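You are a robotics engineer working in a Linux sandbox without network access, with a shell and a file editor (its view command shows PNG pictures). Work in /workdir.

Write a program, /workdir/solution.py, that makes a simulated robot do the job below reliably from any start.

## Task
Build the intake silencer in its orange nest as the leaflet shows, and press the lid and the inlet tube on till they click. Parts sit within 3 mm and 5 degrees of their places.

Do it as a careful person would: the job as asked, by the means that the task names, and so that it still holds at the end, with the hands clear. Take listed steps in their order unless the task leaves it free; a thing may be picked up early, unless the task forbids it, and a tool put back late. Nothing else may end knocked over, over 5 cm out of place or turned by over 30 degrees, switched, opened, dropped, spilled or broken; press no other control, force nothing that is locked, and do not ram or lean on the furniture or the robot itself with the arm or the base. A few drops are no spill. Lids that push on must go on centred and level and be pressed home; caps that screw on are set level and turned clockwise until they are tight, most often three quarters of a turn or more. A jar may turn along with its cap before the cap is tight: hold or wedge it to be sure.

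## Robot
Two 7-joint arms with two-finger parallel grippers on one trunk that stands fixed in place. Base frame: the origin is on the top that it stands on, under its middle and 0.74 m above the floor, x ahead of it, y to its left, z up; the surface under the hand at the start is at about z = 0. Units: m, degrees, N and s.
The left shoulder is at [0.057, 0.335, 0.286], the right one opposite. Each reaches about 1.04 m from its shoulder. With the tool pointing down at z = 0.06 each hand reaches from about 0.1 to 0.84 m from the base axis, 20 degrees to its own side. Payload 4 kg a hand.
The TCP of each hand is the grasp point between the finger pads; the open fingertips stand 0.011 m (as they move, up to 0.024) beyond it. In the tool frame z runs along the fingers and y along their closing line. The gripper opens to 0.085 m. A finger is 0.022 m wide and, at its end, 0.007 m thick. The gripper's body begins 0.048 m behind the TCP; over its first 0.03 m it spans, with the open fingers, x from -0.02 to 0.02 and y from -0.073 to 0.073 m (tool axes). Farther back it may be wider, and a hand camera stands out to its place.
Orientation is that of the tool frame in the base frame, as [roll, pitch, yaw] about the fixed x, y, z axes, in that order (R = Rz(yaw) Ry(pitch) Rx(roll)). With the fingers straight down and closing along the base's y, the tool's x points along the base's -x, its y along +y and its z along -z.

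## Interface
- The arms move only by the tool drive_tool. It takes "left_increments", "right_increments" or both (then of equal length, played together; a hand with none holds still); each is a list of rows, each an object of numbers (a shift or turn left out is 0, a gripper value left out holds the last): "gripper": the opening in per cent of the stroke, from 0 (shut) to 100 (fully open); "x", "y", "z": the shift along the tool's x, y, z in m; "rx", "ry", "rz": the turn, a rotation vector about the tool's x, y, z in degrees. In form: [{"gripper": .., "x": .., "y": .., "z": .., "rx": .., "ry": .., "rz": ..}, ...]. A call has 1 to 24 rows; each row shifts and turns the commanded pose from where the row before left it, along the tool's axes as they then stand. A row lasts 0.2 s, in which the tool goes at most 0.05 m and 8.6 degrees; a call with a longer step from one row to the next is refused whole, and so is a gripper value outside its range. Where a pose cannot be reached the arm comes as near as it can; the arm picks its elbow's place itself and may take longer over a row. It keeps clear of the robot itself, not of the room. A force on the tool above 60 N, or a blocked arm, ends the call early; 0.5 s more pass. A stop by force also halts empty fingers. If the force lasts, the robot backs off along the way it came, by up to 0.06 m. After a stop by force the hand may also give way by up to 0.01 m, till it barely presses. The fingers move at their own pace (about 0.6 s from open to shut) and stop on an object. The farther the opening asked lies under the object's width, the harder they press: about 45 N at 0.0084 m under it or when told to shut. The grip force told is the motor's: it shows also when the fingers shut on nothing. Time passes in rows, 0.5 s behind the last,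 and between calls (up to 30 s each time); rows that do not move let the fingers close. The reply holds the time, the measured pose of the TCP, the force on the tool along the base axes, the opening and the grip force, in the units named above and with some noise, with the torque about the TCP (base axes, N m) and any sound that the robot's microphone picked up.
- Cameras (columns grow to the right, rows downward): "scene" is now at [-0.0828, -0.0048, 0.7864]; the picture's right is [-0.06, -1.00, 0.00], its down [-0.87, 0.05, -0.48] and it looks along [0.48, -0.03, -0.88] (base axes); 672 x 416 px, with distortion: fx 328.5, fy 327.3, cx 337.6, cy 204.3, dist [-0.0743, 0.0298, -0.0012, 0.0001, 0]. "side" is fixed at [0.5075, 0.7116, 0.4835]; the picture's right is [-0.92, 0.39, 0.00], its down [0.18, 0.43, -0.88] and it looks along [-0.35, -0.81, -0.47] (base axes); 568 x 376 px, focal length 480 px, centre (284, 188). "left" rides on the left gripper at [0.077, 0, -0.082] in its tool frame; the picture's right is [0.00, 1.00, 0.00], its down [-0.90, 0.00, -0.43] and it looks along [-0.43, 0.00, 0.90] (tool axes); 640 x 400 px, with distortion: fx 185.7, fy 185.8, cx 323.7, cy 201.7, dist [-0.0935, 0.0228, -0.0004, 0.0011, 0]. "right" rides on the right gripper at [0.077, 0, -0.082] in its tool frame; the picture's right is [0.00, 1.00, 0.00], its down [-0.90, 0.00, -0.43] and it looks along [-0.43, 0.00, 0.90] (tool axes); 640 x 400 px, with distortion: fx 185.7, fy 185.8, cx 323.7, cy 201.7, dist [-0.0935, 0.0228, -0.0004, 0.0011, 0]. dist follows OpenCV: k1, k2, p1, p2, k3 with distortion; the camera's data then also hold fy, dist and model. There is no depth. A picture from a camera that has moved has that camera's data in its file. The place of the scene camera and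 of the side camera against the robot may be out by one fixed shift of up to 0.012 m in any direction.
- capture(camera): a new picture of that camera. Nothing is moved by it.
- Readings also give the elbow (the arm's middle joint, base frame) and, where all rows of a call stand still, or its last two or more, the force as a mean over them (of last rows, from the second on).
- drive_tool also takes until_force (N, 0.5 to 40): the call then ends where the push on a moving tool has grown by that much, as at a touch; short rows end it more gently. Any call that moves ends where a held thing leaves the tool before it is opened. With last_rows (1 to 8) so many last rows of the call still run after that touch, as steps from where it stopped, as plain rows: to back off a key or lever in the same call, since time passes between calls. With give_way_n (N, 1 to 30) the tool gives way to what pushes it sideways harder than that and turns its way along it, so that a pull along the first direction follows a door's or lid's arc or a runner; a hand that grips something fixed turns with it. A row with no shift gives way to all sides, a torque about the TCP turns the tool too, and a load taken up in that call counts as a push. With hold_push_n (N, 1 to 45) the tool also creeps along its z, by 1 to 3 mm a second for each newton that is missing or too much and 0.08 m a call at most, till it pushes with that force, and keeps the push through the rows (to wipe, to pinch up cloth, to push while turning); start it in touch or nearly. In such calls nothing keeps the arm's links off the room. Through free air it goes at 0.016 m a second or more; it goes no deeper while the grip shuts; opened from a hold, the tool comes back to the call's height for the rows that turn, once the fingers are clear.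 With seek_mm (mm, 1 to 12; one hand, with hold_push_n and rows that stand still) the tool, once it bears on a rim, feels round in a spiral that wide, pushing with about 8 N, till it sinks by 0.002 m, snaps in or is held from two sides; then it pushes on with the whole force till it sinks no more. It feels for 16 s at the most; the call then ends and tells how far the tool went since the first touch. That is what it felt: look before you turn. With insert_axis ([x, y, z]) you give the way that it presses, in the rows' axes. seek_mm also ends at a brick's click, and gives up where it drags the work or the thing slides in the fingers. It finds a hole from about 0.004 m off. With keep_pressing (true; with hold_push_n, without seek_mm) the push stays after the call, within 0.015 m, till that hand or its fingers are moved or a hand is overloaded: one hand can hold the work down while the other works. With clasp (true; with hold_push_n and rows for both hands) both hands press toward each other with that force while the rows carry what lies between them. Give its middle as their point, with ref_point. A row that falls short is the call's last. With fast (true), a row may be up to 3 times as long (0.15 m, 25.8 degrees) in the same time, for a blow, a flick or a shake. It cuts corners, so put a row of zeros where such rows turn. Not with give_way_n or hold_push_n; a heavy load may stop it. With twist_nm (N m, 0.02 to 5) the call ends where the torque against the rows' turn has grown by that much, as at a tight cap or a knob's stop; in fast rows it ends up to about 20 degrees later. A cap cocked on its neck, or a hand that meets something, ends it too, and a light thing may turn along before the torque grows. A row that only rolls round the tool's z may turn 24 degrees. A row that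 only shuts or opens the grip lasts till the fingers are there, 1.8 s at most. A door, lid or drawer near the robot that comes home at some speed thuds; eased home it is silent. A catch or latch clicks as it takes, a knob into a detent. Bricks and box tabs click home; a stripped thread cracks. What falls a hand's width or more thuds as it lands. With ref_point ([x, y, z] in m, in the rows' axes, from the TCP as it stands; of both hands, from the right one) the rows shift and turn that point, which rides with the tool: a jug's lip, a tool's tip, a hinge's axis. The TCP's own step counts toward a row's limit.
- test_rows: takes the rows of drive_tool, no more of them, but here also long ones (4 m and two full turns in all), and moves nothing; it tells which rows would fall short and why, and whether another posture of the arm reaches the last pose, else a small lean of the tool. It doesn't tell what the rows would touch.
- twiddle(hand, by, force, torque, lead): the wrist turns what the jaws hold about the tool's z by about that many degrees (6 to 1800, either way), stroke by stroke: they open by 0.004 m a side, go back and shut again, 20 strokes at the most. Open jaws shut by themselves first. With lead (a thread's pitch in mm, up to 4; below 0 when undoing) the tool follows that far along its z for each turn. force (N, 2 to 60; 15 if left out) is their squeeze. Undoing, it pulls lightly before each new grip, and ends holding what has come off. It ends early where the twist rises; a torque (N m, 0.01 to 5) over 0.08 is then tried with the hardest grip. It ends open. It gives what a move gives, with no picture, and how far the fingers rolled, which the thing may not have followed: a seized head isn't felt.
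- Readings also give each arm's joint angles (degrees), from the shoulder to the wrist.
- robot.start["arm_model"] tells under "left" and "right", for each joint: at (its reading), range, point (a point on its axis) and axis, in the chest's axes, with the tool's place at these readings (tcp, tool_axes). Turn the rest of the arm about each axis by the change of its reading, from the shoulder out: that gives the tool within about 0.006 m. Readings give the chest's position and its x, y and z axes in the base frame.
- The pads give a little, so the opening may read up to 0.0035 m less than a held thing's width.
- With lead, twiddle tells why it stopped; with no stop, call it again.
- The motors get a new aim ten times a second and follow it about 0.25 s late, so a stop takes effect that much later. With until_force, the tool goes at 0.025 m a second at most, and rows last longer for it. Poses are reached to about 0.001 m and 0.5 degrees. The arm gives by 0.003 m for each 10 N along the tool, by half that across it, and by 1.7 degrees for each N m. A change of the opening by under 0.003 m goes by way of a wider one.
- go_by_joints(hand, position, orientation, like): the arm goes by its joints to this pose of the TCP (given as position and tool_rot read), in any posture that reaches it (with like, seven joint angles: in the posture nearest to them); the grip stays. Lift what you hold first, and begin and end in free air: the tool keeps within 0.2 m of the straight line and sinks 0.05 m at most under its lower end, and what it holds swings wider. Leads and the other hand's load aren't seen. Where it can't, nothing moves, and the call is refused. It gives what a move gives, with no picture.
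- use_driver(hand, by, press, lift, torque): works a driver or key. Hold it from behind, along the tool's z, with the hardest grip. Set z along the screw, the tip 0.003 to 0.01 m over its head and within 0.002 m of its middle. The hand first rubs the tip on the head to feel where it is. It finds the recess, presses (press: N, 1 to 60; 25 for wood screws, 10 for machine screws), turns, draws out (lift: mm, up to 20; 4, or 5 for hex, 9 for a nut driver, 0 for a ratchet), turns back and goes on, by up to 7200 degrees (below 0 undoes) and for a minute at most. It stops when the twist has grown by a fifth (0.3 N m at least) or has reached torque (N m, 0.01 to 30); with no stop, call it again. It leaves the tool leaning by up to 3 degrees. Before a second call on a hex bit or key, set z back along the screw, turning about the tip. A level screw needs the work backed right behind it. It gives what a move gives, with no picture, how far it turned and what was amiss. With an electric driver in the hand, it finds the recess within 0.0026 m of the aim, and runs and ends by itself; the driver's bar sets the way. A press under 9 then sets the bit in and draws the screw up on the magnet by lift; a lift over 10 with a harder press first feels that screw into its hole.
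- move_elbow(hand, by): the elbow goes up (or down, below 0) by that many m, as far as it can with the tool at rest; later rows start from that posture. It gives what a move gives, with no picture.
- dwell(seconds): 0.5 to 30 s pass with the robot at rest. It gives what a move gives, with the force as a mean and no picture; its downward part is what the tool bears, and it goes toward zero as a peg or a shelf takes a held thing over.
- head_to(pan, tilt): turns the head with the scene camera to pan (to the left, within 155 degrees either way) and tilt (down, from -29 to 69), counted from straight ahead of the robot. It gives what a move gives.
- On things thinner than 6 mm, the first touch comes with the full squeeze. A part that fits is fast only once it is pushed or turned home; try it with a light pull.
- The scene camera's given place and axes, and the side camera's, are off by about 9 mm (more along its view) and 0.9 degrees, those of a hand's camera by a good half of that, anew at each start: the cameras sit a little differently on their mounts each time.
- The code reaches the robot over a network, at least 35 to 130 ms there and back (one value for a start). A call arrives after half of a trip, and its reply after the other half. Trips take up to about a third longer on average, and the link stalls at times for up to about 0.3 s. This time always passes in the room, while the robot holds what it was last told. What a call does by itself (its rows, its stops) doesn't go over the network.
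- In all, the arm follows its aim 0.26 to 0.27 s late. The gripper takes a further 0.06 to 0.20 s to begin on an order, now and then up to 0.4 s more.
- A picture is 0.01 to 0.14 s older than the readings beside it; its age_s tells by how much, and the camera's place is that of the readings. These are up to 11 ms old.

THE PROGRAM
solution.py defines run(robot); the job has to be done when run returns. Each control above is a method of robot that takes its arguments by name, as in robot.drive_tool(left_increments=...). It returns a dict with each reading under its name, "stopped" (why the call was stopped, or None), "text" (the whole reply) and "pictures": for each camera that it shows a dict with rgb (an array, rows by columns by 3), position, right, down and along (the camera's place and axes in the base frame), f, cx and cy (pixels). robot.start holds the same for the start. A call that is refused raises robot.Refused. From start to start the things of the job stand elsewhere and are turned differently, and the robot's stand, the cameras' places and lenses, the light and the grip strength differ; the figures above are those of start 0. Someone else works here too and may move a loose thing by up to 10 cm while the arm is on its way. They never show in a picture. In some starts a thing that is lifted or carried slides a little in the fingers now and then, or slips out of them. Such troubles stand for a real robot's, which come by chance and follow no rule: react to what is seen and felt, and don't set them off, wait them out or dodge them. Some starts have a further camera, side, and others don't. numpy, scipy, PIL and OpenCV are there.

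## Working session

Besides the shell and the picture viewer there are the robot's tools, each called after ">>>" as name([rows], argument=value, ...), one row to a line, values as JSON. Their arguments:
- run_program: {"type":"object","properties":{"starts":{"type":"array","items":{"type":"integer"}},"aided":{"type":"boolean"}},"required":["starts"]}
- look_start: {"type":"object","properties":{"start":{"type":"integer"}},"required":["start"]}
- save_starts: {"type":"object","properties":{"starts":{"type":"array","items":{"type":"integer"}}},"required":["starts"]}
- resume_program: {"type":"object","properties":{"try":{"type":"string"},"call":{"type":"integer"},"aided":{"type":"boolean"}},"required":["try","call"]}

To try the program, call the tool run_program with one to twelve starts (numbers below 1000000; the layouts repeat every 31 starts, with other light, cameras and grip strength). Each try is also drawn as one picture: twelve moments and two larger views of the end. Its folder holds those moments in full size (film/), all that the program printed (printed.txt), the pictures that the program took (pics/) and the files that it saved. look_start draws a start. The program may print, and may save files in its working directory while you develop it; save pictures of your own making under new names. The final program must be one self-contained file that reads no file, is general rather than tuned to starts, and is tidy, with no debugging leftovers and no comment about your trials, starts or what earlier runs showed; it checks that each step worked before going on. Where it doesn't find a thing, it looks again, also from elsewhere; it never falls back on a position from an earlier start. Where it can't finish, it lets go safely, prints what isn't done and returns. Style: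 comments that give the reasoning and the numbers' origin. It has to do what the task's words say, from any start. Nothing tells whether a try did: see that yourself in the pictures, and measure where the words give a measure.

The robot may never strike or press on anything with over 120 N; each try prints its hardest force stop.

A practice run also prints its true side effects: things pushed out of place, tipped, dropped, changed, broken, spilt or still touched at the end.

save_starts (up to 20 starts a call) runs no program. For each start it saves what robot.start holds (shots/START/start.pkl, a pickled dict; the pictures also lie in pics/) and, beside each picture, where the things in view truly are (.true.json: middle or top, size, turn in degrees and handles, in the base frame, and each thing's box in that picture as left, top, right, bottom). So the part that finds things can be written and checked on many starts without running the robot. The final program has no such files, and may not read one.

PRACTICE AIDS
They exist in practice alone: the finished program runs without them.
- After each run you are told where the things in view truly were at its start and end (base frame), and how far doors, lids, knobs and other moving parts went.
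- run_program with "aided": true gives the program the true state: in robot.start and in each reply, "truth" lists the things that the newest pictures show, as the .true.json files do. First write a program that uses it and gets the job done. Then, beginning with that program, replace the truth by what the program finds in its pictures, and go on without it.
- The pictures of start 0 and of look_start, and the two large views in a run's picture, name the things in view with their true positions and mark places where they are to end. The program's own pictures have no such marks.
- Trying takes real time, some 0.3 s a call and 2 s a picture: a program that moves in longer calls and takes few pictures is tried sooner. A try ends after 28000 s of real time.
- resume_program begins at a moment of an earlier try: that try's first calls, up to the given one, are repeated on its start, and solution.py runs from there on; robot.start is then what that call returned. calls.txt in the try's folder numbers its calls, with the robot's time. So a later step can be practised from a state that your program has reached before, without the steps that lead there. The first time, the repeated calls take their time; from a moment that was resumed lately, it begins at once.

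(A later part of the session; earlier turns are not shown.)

View /tmp/a.png

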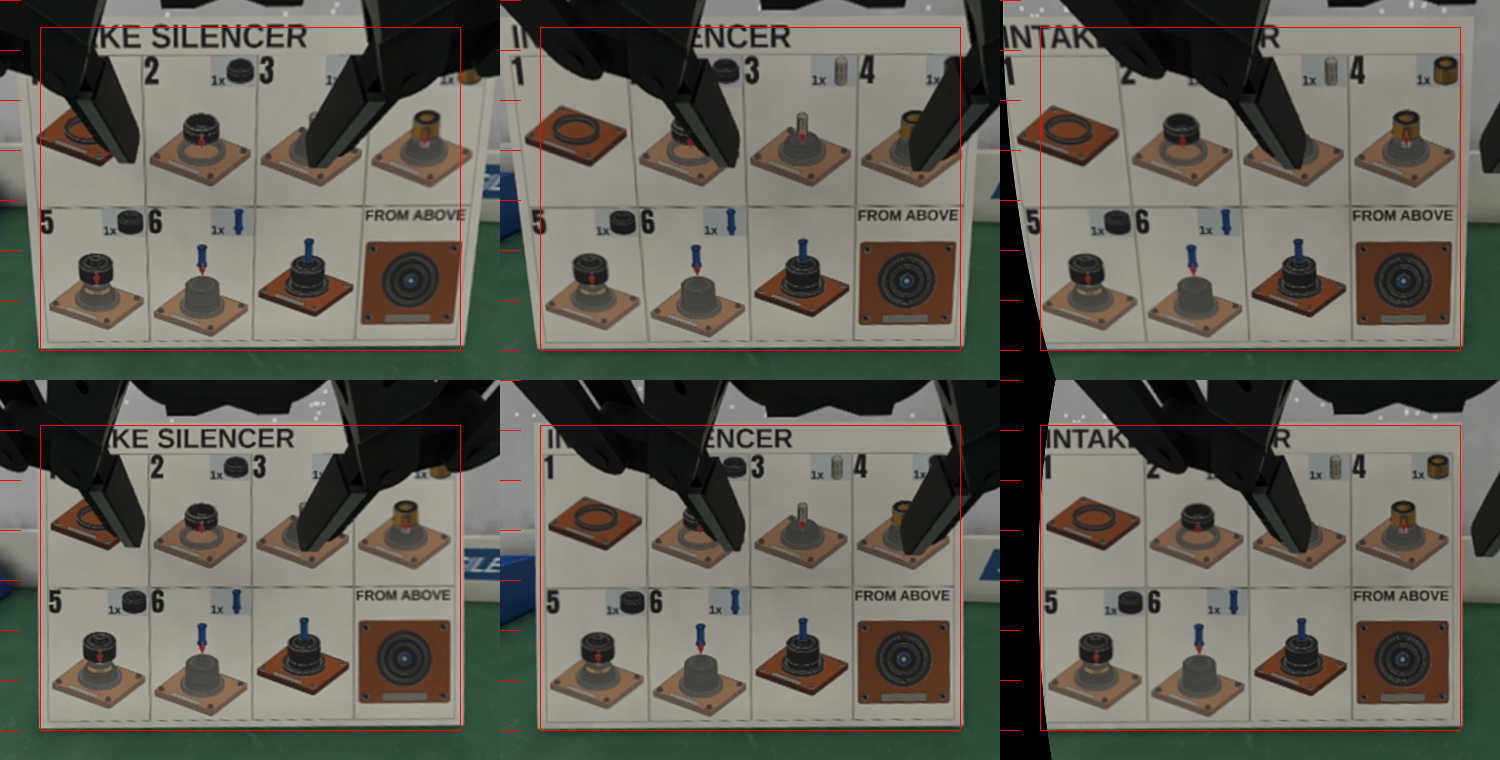

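```bash
cd /workdir; ls; ls dev runs; wc -l dev/*.py; cat dev/base.py dev/geo.py dev/kin.py dev/data.py
```

```text
dev
pics
runs
shots
solution.py
start0
dev:
base.py
cal0.py
cal1.py
cal5.pkl
col.py
data.py
geo.py
kin.py
prof.py
sheet.py

runs:
003_start24
004_start0
005_start0
006_start0
007_start0
008_start0
   72 dev/base.py
   32 dev/cal0.py
   48 dev/cal1.py
   14 dev/col.py
    9 dev/data.py
   24 dev/geo.py
   23 dev/kin.py
   17 dev/prof.py
   24 dev/sheet.py
  263 total
import numpy as np, cv2, json, pickle
from scipy.spatial.transform import Rotation as Rot

def down(yaw=0.0, pitch=0.0):
    # yaw 0: camera on the robot's side of the tool
    return Rot.from_euler('z', yaw, degrees=True).as_matrix() @ Rot.from_euler('y', pitch, degrees=True).as_matrix() @ np.diag([-1., 1, -1])

class B:
    def __init__(s, robot):
        s.r = robot; s.last = robot.start; s.n = 0; s.log=[]
    def pose(s, h):
        return np.array(s.last[h+'_position'], float), Rot.from_euler('xyz', s.last[h+'_tool_rot'], degrees=True).as_matrix()
    def rows(s, h, p, R, grip=None, step=0.045, ang=8.0, start=None):
        p0, R0 = start or s.pose(h)
        rv = Rot.from_matrix(R0.T @ R).as_rotvec()
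        n = max(1, int(np.ceil(max(np.linalg.norm(np.array(p)-p0)/step, np.degrees(np.linalg.norm(rv))/ang))))
        out = []
        for i in range(n):
            Ri = R0 @ Rot.from_rotvec(rv*i/n).as_matrix()
            d = Ri.T @ ((np.array(p)-p0)/n)
            r = dict(zip(('x','y','z','rx','ry','rz'), map(float, [*d, *np.degrees(rv/n)])))
            if grip is not None: r['gripper'] = grip
            out.append(r)
        return out
    def drive(s, h, rows, **kw):
        for i in range(0, len(rows), 24):
            s.last = s.r.drive_tool(**{h+'_increments': rows[i:i+24]}, **kw)
            if s.last['stopped']: print('STOP', s.last['stopped']); break
        return s.last
    def go(s, h, p, R, grip=None, step=0.045, **kw):
        r = s.drive(h, s.rows(h, p, R, grip, step), **kw)
        q, Q = s.pose(h)
        print('go', h, np.round(p,4), 'err mm', np.round((q-p)*1000,1), 'deg', round(np.degrees(Rot.from_matrix(Q.T@R).magnitude()),2), 'F', r[h+'_force'], 'gap', r[h+'_finger_gap'], 't', r['time'])
        return r
    def cap(s, c, tag=''):
        r = s.r.capture(camera=c)
        pic = r['pictures'][c]
        with open(f'c{s.n:03d}_{c}_{tag}.pkl','wb') as f: pickle.dump(r, f)
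        s.n += 1
        return pic
def truth(r):
    t = r['truth']
    return t

class C(B):
    """Tracks the commanded pose."""
    def __init__(s, robot):
        B.__init__(s, robot)
        s.cmd = {h: s.pose(h) for h in ('left','right')}
    def go(s, h, p, R, grip=None, step=0.045, settle=3, quiet=False, **kw):
        p = np.array(p, float)
        rows = s.rows(h, p, R, grip, step, start=s.cmd[h]) + [{'x':0.0}]*settle
        r = s.drive(h, rows, **kw)
        q, Q = s.pose(h)
        e = np.linalg.norm(q-p)
        s.cmd[h] = (p, R) if e < 0.006 and not r['stopped'] else (q, Q)
        if not quiet: print('go', h, np.round(p,4), 'err', np.round((q-p)*1000,1), np.round(np.degrees(Rot.from_matrix(Q@R.T).as_rotvec()),1), 'F', r[h+'_force'], 'gap', r[h+'_finger_gap'], 't', r['time'], 'J', r[h+'_joint angles'])
        return r
    def info(s, h, tag):
        r = s.last
        extra = [l for l in r['text'].split('\n') if not l.startswith(('left_','right_','chest','head','time','left joints','right joints'))]
        print(tag, 't', r['time'], r[h+'_position'], r[h+'_tool_rot'], 'F', r[h+'_force'], 'T', r[h+'_ft_torque'], 'gap', r[h+'_finger_gap'], r[h+'_grasp_force'], extra)
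    def grip(s, h, gap):
        s.drive(h, [{'gripper': max(0., min(100., gap/0.085*100))}]); s.info(h, 'grip')
    def sync(s, h):
        s.cmd[h] = (s.pose(h)[0], s.cmd[h][1])
    def fine(s, h, p, R):
        s.go(h, p, R, quiet=True)
        e = np.array(p) - s.pose(h)[0]
        s.go(h, np.array(p)+e, R, quiet=True)
        s.info(h, 'fine %s' % np.round(p,4))
def ext(g): return 0.011 + np.sqrt(0.0571**2-(0.0376-(0.085-g)/2)**2)-0.043
import numpy as np, cv2
def project(pic, P):
    P=np.asarray(P,float)
    d=P-np.asarray(pic['position'])
    x=d@np.asarray(pic['right']); y=d@np.asarray(pic['down']); z=d@np.asarray(pic['along'])
    x=x/z; y=y/z
    if 'dist' in pic:
        k1,k2,p1,p2,k3=pic['dist']; r2=x*x+y*y; g=1+k1*r2+k2*r2*r2+k3*r2**3
        x,y=x*g+2*p1*x*y+p2*(r2+2*x*x), y*g+p1*(r2+2*y*y)+2*p2*x*y
    return np.stack([pic['f']*x+pic['cx'], pic.get('fy',pic['f'])*y+pic['cy']],-1)
def rays(pic, uv):
    uv=np.asarray(uv,float).reshape(-1,1,2)
    K=np.array([[pic['f'],0,pic['cx']],[0,pic.get('fy',pic['f']),pic['cy']],[0,0,1]])
    n=cv2.undistortPointsIter(uv,K,np.asarray(pic.get('dist',np.zeros(5)),float),None,None,(3,50,1e-9)).reshape(-1,2)
    d=n[:,:1]*np.asarray(pic['right'])+n[:,1:]*np.asarray(pic['down'])+np.asarray(pic['along'])
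    return d
def onplane(pic, uv, z):
    d=rays(pic,uv); p=np.asarray(pic['position'])
    return p+d*((z-p[2])/d[:,2:3])
def warp(pic, O, U, V, w, h):
    u,v=np.meshgrid(np.arange(w),np.arange(h))
    P=np.asarray(O)+u[...,None]*np.asarray(U)+v[...,None]*np.asarray(V)
    m=project(pic,P).astype(np.float32)
    return cv2.remap(pic['rgb'],m[...,0],m[...,1],cv2.INTER_CUBIC)
import numpy as np
from scipy.spatial.transform import Rotation as Rot
def turn(axis, a):
    x,y,z=axis; K=np.array([[0,-z,y],[z,0,-x],[-y,x,0]])
    return np.eye(3)+np.sin(a)*K+(1-np.cos(a))*K@K
class Arm:
    def __init__(s, start, h):
        m=start['arm_model'][h]; c=np.array(start['chest position'])
        s.q0=np.radians(m['at']); s.pt=np.array(m['point'])+c; s.ax=np.array(m['axis']); s.ax/=np.linalg.norm(s.ax,axis=1,keepdims=True)
        s.tcp=np.array(m['tcp'])+c; s.R=np.array(m['tool_axes']).T; s.lim=np.radians(m['range'])
    def fk(s,q):
        R=np.eye(3); t=np.zeros(3); P=[];A=[]
        for i in range(7):
            P.append(R@s.pt[i]+t); A.append(R@s.ax[i])
            Ri=turn(s.ax[i],q[i]-s.q0[i]); t=t+R@(s.pt[i]-Ri@s.pt[i]); R=R@Ri
        return R@s.tcp+t, R@s.R, np.array(P), np.array(A)
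    def step(s,q,p,R,W=np.ones(7)):
        for _ in range(3):
            p1,R1,P,A=s.fk(q)
            e=np.r_[p-p1,Rot.from_matrix(R@R1.T).as_rotvec()]
            J=np.c_[np.cross(A,p1-P),A].T*W
            q=q+W*(J.T@np.linalg.solve(J@J.T+1e-5*np.eye(6),e))
        return q
import pickle, json, glob, os, numpy as np
SHORT={'silencer bowl':'bowl','slotted core':'core','pleated element':'element','silencer lid':'lid','inlet tube':'tube','leaflet':'leaflet','white peg board':'peg','blue elements bin':'bin'}
def starts(): return sorted(int(os.path.basename(d)) for d in glob.glob('/workdir/shots/*'))
def start(s):
    d=pickle.load(open(f'/workdir/shots/{s}/start.pkl','rb'))
    th={}
    for f in glob.glob(f'/workdir/shots/{s}/pics/*.true.json'):
        for t in json.load(open(f))['things']: th[SHORT[t['name']]]=t
    return d,th
```

```bash
cd /workdir; cat dev/cal0.py dev/cal1.py dev/col.py dev/sheet.py; cat solution.py | tail -60
```

```text
import sys; sys.path.insert(0,'/workdir/dev')
from geo import *
import pickle, glob
from scipy.optimize import least_squares
from scipy.spatial.transform import Rotation as Rot
from scipy.ndimage import map_coordinates, gaussian_filter
def getpic(f): return list(pickle.load(open(f,'rb'))['pictures'].values())[0]
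def corr(pic,m):
    A=np.stack([pic['right'],pic['down'],pic['along']],1)
    u,_,vt=np.linalg.svd(A); A=u@vt
    q=dict(pic); q['position']=pic['position']+A@m[:3]
    A=A@Rot.from_rotvec(m[3:]).as_matrix()
    q['right'],q['down'],q['along']=A.T
    return q
def circ(c,r,z,a): return np.stack([c[0]+r*np.cos(a),c[1]+r*np.sin(a),z+0*a],-1)
def edges(pic,chan,c,r,z,sign,w=4,n=72):
    a=np.linspace(0,2*np.pi,n,endpoint=False)
    u=project(pic,circ(c,r,z,a)); t=project(pic,circ(c,r,z,a+1e-3))-u
    nn=np.stack([t[:,1],-t[:,0]],1); nn/=np.linalg.norm(nn,axis=1,keepdims=True)
    nn*=np.sign(((project(pic,circ(c,r+1e-3,z,a))-u)*nn).sum(1))[:,None]
    s=np.arange(-w,w+.01,.1)
    P=u[:,None]+s[None,:,None]*nn[:,None]
    f=lambda Q: map_coordinates(chan,[Q[...,1],Q[...,0]],order=3,mode='nearest')
    g=sign*(f(P+.5*nn[:,None])-f(P-.5*nn[:,None]))
    i=g.argmax(1); ok=(u[:,1]>5)&(u[:,1]<240)&(u[:,0]>5)&(u[:,0]<635)&(i>0)&(i<len(s)-1)
    return P[np.arange(n),i][ok]
if __name__=='__main__':
    fs=sorted(glob.glob('/workdir/runs/004_start0/c0*right*pkl'))
    for f in fs[:1]+fs[6:10]:
        p=getpic(f)
        im=warp(p,[0.35,0.12,0.016],[0,-0.0004,0],[-0.0004,0,0],400,400)
        cv2.imwrite('/tmp/w_'+f.split('/')[-1][:4]+'.png',im[...,::-1])
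from cal0 import *
def measure(pic,chan,P,Pout,sign,w):
    u=project(pic,P[0]); t=project(pic,P[1])-u
    nn=np.stack([t[:,1],-t[:,0]],1); nn/=np.linalg.norm(nn,axis=1,keepdims=True)
    nn*=np.sign(((project(pic,Pout)-u)*nn).sum(1))[:,None]
    s=np.arange(-w,w+.01,.1)
    Q=u[:,None]+s[None,:,None]*nn[:,None]
    f=lambda Q: map_coordinates(chan,[Q[...,1],Q[...,0]],order=3,mode='nearest',prefilter=False)
    g=sign*(f(Q+.5*nn[:,None])-f(Q-.5*nn[:,None]))
    i=g.argmax(1); ok=(u[:,1]>5)&(u[:,1]<240)&(u[:,0]>5)&(u[:,0]<635)&(i>0)&(i<len(s)-1)&(g.max(1)>5)
    return Q[np.arange(len(u)),i],nn,ok
a=np.linspace(0,2*np.pi,90,endpoint=False)
def model(g,cam,da=0,dr=0):
    cx,cy,ro,ri,zt,x0,x1,y0,y1,yaw=g
    c=np.array([cx,cy]); e=np.stack([np.cos(a),np.sin(a)],1)
    facing=((cam[:2]-c)@e.T)
    out=[circ(c,ro+dr,np.where(facing>ro,0.010,zt),a+da), circ(c,ri-dr,np.where(facing>ri,zt,0.010),a+da)]
    s=np.linspace(-.04,.04,20)+da*.05
    R=np.array([[np.cos(yaw),-np.sin(yaw)],[np.sin(yaw),np.cos(yaw)]])
    for L in (np.stack([x0-dr+0*s,s],1),np.stack([x1+dr+0*s,s],1),np.stack([s,y0-dr+0*s],1),np.stack([s,y1+dr+0*s],1)):
        out.append(np.c_[c+L@R.T,0.010+0*s])
    return np.concatenate(out)
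def vis(g,cam):
    c=g[:2]; e=np.stack([np.cos(a),np.sin(a)],1); facing=((cam[:2]-c)@e.T)
    d=cam[:2]-c
    return np.r_[facing<g[2], facing<g[3], np.repeat([d[0]>g[5],d[0]<g[6],d[1]>g[7],d[1]<g[8]],20)]
res={}
for h in ('right','left'):
    pics=[getpic(f) for f in sorted(glob.glob(f'/workdir/runs/005_start0/c*{h}_nest.pkl'))]
    ch=[p['rgb'][...,0].astype(float) for p in pics]
    x=np.r_[np.zeros(6),0.268,0.051,0.039,0.029,0.016,-0.062,0.048,-0.06,0.06,0]
    for it,w in enumerate((7,6,5,4,3,2,2,2)):
        obs=[]
        for p,c in zip(pics,ch):
            q=corr(p,x[:6]); g=x[6:]; cam=q['position']
            sign=np.r_[np.ones(180),-np.ones(80)][:,None]
            u,nn,ok=measure(q,c,(model(g,cam),model(g,cam,da=1e-3)),model(g,cam,dr=1e-3),sign,w)
            obs.append((u,nn,ok&vis(g,cam),cam))
        def f(x):
            return np.concatenate([(((project(corr(p,x[:6]),model(x[6:],cam))-u)*nn).sum(1))[ok] for p,(u,nn,ok,cam) in zip(pics,obs)])
        r=least_squares(f,x,loss='cauchy',f_scale=w/5,x_scale=1e-3); x=r.x
    print(h,'mount mm',np.round(x[:3]*1000,2),'deg',np.round(np.degrees(x[3:6]),2),'geo',np.round(x[6:]*1000,2),'med res',np.median(abs(r.fun)),len(r.fun))
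    k=0
    for (u,nn,ok,cam) in obs:
        print('  ',np.round(np.median(abs(r.fun[k:k+ok.sum()])),2),end=''); k+=ok.sum()
    print()
    res[h]=x
pickle.dump(res,open('/workdir/dev/cal5.pkl','wb'))
from data import *
from geo import *
def norm(rgb):
    im=rgb.astype(np.float32)
    g=(im[...,1]>1.2*im[...,0])&(im[...,1]>1.08*im[...,2])
    return im/np.median(im[g],0)*np.float32([.65,1,.77])
if __name__=='__main__':
    ims=[]
    for s in (0,23,28,85,7,2,26,12,24,14,8,25):
        d,th=start(s); p=dict(d['pictures']['scene']); p['rgb']=norm(p['rgb'])
        c=np.mean([th[k]['centre'] for k in ('bowl','core','lid','tube','element')],0); st=0.0012
        im=warp(p,[c[0]+.27,c[1]+.29,0],[0,-st,0],[-st,0,0],480,450)
        im=np.clip(im*90,0,255).astype(np.uint8); cv2.putText(im,str(s),(5,15),0,.5,(255,0,0)); ims.append(im)
    cv2.imwrite('/tmp/a.png',np.vstack([np.hstack(ims[i:i+4]) for i in range(0,12,4)])[...,::-1])
import sys, pickle, numpy as np
from PIL import Image, ImageDraw
def load(f):
    if f.endswith('.pkl'):
        r=pickle.load(open(f,'rb')); return Image.fromarray(list(r['pictures'].values())[0]['rgb'])
    return Image.open(f).convert('RGB')
def sheet(files, out, crop=None, scale=1, cols=3, gamma=1.0):
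    ims=[]
    for f in files:
        im=load(f)
        if crop: im=im.crop(crop)
        if gamma!=1: im=Image.fromarray((255*(np.asarray(im)/255.)**gamma).astype(np.uint8))
        im=im.resize((int(im.width*scale),int(im.height*scale)),Image.BICUBIC)
        ImageDraw.Draw(im).text((3,3),f.split('/')[-1],fill=(255,255,0))
        ims.append(im)
    w=max(i.width for i in ims); h=max(i.height for i in ims)
    W=Image.new('RGB',(w*min(cols,len(ims)),h*((len(ims)+cols-1)//cols)))
    for i,im in enumerate(ims): W.paste(im,((i%cols)*w,(i//cols)*h))
    W.save(out)
if __name__=='__main__':
    import argparse
    a=argparse.ArgumentParser(); a.add_argument('files',nargs='+'); a.add_argument('-o',default='/tmp/a.png'); a.add_argument('--crop'); a.add_argument('-s',type=float,default=1); a.add_argument('-c',type=int,default=3); a.add_argument('-g',type=float,default=1)
    a=a.parse_args()
    sheet(a.files,a.o,tuple(map(int,a.crop.split(','))) if a.crop else None,a.s,a.c,a.g)
            d = Ri.T @ ((np.array(p)-p0)/n)
            r = dict(zip(('x','y','z','rx','ry','rz'), map(float, [*d, *np.degrees(rv/n)])))
            if grip is not None: r['gripper'] = grip
            out.append(r)
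        return out
    def drive(s, h, rows, **kw):
        for i in range(0, len(rows), 24):
            s.last = s.r.drive_tool(**{h+'_increments': rows[i:i+24]}, **kw)
            if s.last['stopped']: print('STOP', s.last['stopped']); break
        return s.last
    def go(s, h, p, R, grip=None, step=0.045, **kw):
        r = s.drive(h, s.rows(h, p, R, grip, step), **kw)
        q, Q = s.pose(h)
        print('go', h, np.round(p,4), 'err mm', np.round((q-p)*1000,1), 'deg', round(np.degrees(Rot.from_matrix(Q.T@R).magnitude()),2), 'F', r[h+'_force'], 'gap', r[h+'_finger_gap'], 't', r['time'])
        return r
    def cap(s, c, tag=''):
        r = s.r.capture(camera=c)
        pic = r['pictures'][c]
        with open(f'c{s.n:03d}_{c}_{tag}.pkl','wb') as f: pickle.dump(r, f)
        s.n += 1
        return pic
def truth(r):
    t = r['truth']
    return t

class C(B):
    """Tracks the commanded pose."""
    def __init__(s, robot):
        B.__init__(s, robot)
        s.cmd = {h: s.pose(h) for h in ('left','right')}
    def go(s, h, p, R, grip=None, step=0.045, settle=3, quiet=False, **kw):
        p = np.array(p, float)
        rows = s.rows(h, p, R, grip, step, start=s.cmd[h]) + [{'x':0.0}]*settle
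        r = s.drive(h, rows, **kw)
        q, Q = s.pose(h)
        e = np.linalg.norm(q-p)
        s.cmd[h] = (p, R) if e < 0.006 and not r['stopped'] else (q, Q)
        if not quiet: print('go', h, np.round(p,4), 'err', np.round((q-p)*1000,1), np.round(np.degrees(Rot.from_matrix(Q@R.T).as_rotvec()),1), 'F', r[h+'_force'], 'gap', r[h+'_finger_gap'], 't', r['time'], 'J', r[h+'_joint angles'])
        return r
    def info(s, h, tag):
        r = s.last
        extra = [l for l in r['text'].split('\n') if not l.startswith(('left_','right_','chest','head','time','left joints','right joints'))]
        print(tag, 't', r['time'], r[h+'_position'], r[h+'_tool_rot'], 'F', r[h+'_force'], 'T', r[h+'_ft_torque'], 'gap', r[h+'_finger_gap'], r[h+'_grasp_force'], extra)
    def grip(s, h, gap):
        s.drive(h, [{'gripper': max(0., min(100., gap/0.085*100))}]); s.info(h, 'grip')
    def sync(s, h):
        s.cmd[h] = (s.pose(h)[0], s.cmd[h][1])
    def fine(s, h, p, R):
        s.go(h, p, R, quiet=True)
        e = np.array(p) - s.pose(h)[0]
        s.go(h, np.array(p)+e, R, quiet=True)
        s.info(h, 'fine %s' % np.round(p,4))
def ext(g): return 0.011 + np.sqrt(0.0571**2-(0.0376-(0.085-g)/2)**2)-0.043
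def run(robot):
    b = C(robot)
    h='left'
    for yaw in (0,60,120):
        b.go(h,[0.258,-0.054,0.10],down(yaw)); b.cap(h,'lying')
    b.go(h,[0.258,-0.054,0.06],down(120)); b.cap(h,'lying')
    b.go(h,[0.35,0.2,0.25],down(60)); b.cap('scene'); b.cap('side')
```

```bash
cd /workdir; ls runs/005_start0 runs/008_start0 runs/007_start0 runs/003_start24 shots/0 shots/0/pics; cat shots/0/pics/*scene*.true.json | head -80; cat runs/008_start0/printed.txt | cut -c1-260 | head -40
```

```text
runs/003_start24:
pics

runs/005_start0:
c000_right_nest.pkl
c001_right_nest.pkl
c002_right_nest.pkl
c003_right_nest.pkl
c004_right_nest.pkl
c005_right_nest.pkl
c006_right_nest.pkl
c007_right_nest.pkl
c008_right_nest.pkl
c009_right_nest.pkl
c010_right_bowl.pkl
c011_right_bowl.pkl
c012_right_bowl.pkl
c013_right_bowl.pkl
c014_right_lid.pkl
c015_right_lid.pkl
c016_right_lid.pkl
c017_right_lid.pkl
c018_left_nest.pkl
c019_left_nest.pkl
c020_left_nest.pkl
c021_left_nest.pkl
c022_left_nest.pkl
c023_left_nest.pkl
c024_left_nest.pkl
c025_left_nest.pkl
c026_left_core.pkl
c027_left_core.pkl
c028_left_core.pkl
c029_left_el.pkl
c030_left_el.pkl
c031_left_el.pkl
c032_left_tube.pkl
c033_left_tube.pkl
c034_left_tube.pkl
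c035_left_tube.pkl
calls.txt
film
film.png
pics
printed.txt
solution.py

runs/007_start0:
c000_left_lid_pre.pkl
c001_left_lid_held.pkl
c002_left_lid_up.pkl
c003_left_lid_over.pkl
c004_left_lid_touch.pkl
c005_side_lid_touch.pkl
c006_left_lid_pushed.pkl
c007_left_lid_done.pkl
c008_left_tube_pre.pkl
c009_left_tube_held.pkl
c010_left_tube_up.pkl
c011_left_tube_over.pkl
c012_left_tube_touch.pkl
c013_side_tube_touch.pkl
c014_left_tube_pushed.pkl
c015_left_tube_done.pkl
calls.txt
film
film.png
pics
printed.txt
solution.py

runs/008_start0:
c000_left_lying.pkl
c001_left_lying.pkl
c002_left_lying.pkl
c003_left_lying.pkl
c004_scene_.pkl
c005_side_.pkl
calls.txt
film
film.png
pics
printed.txt
solution.py

shots/0:
pics
start.pkl

shots/0/pics:
000_left.json
000_left.png
000_left.true.json
000_right.json
000_right.png
000_right.true.json
000_scene.json
000_scene.png
000_scene.true.json
000_side.json
000_side.png
000_side.true.json
{"time_s": 0.0, "things": [{"name": "silencer bowl", "centre": [0.364, -0.022, 0.013], "size": [0.056, 0.056, 0.025], "yaw": -117.0, "tilt": 0, "foot_top_z": [0.0, 0.025], "box": [320, 181, 340, 202]}, {"name": "slotted core", "centre": [0.294, 0.129, 0.018], "size": [0.016, 0.016, 0.036], "yaw": -9.0, "tilt": 0, "foot_top_z": [0.0, 0.036], "box": [271, 211, 279, 222]}, {"name": "pleated element", "centre": [0.306, 0.197, 0.016], "size": [0.042, 0.042, 0.031], "yaw": 39.0, "tilt": 0, "foot_top_z": [0.0, 0.031], "box": [240, 204, 259, 223]}, {"name": "silencer lid", "centre": [0.238, -0.16, 0.019], "size": [0.056, 0.056, 0.037], "yaw": 31.0, "tilt": 0, "foot_top_z": [0.0, 0.037], "box": [375, 217, 398, 241]}, {"name": "inlet tube", "centre": [0.137, -0.178, 0.023], "size": [0.016, 0.016, 0.046], "yaw": 178.0, "tilt": 0, "foot_top_z": [0.0, 0.046], "box": [395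, 258, 405, 270]}, {"name": "leaflet", "centre": [0.547, 0.138, 0.133], "size": [0.42, 0.193, 0.265], "yaw": -86.0, "tilt": 0, "foot_top_z": [0.0, 0.265], "box": [169, 52, 347, 180]}, {"name": "white peg board", "centre": [0.32, -0.14, 0.009], "size": [0.12, 0.06, 0.017], "yaw": -90.0, "tilt": 0, "foot_top_z": [0.0, 0.017], "box": [351, 192, 398, 216]}]}go left [ 0.258 -0.054  0.1  ] err [ 1.1  0.6 -0.3] [ 0.2 -0.2  0.2] F [0.1, -0.6, 0.3] gap 0.085 t 158.8 J [39.6, 37.0, -34.3, 105.2, 28.1, 46.6, 91.4]
go left [ 0.258 -0.054  0.1  ] err [ 0.2  1.6 -0.3] [ 0.3 -0.1  0.1] F [0.7, 0.0, 0.6] gap 0.085 t 161.7 J [49.7, 33.6, -18.6, 105.7, 15.1, 43.4, 43.3]
go left [ 0.258 -0.054  0.1  ] err [0.1 1.8 0.2] [ 0.  -0.  -0.2] F [0.4, -0.4, 0.8] gap 0.085 t 164.5 J [60.5, 31.8, -2.8, 106.5, 2.3, 41.8, -4.3]
go left [ 0.258 -0.054  0.06 ] err [0.9 2.2 0.7] [ 0.  -0.  -0.2] F [0.5, -0.5, 0.2] gap 0.085 t 166.0 J [60.5, 36.2, -2.6, 108.3, 2.7, 35.6, -4.6]
go left [0.35 0.2  0.25] err [0.4 1.9 1.8] [ 0.1 -0.1 -0.1] F [-0.1, 0.5, 0.0] gap 0.085 t 169.0 J [-15.8, 8.5, -44.3, 110.9, 6.7, 63.2, 88.9]
```

View /workdir/start0/pics/000_scene.png

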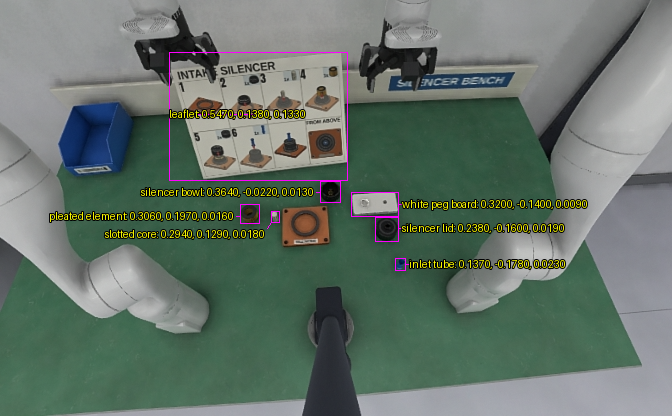

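```bash
cd /workdir; python3 dev/sheet.py runs/005_start0/c0{00,03,10,11,14,15,26,27,29,30,32,33}*.pkl -c 3 -s 0.9 -o /tmp/a.png; python3 dev/sheet.py runs/007_start0/c0{00,01,02,03,04,07,08,09,10,11,12}*.pkl runs/008_start0/c003*.pkl --crop 160,60,480,330 -c 4 -s 1.4 -o /tmp/b.png
```

```text
(no output)
```

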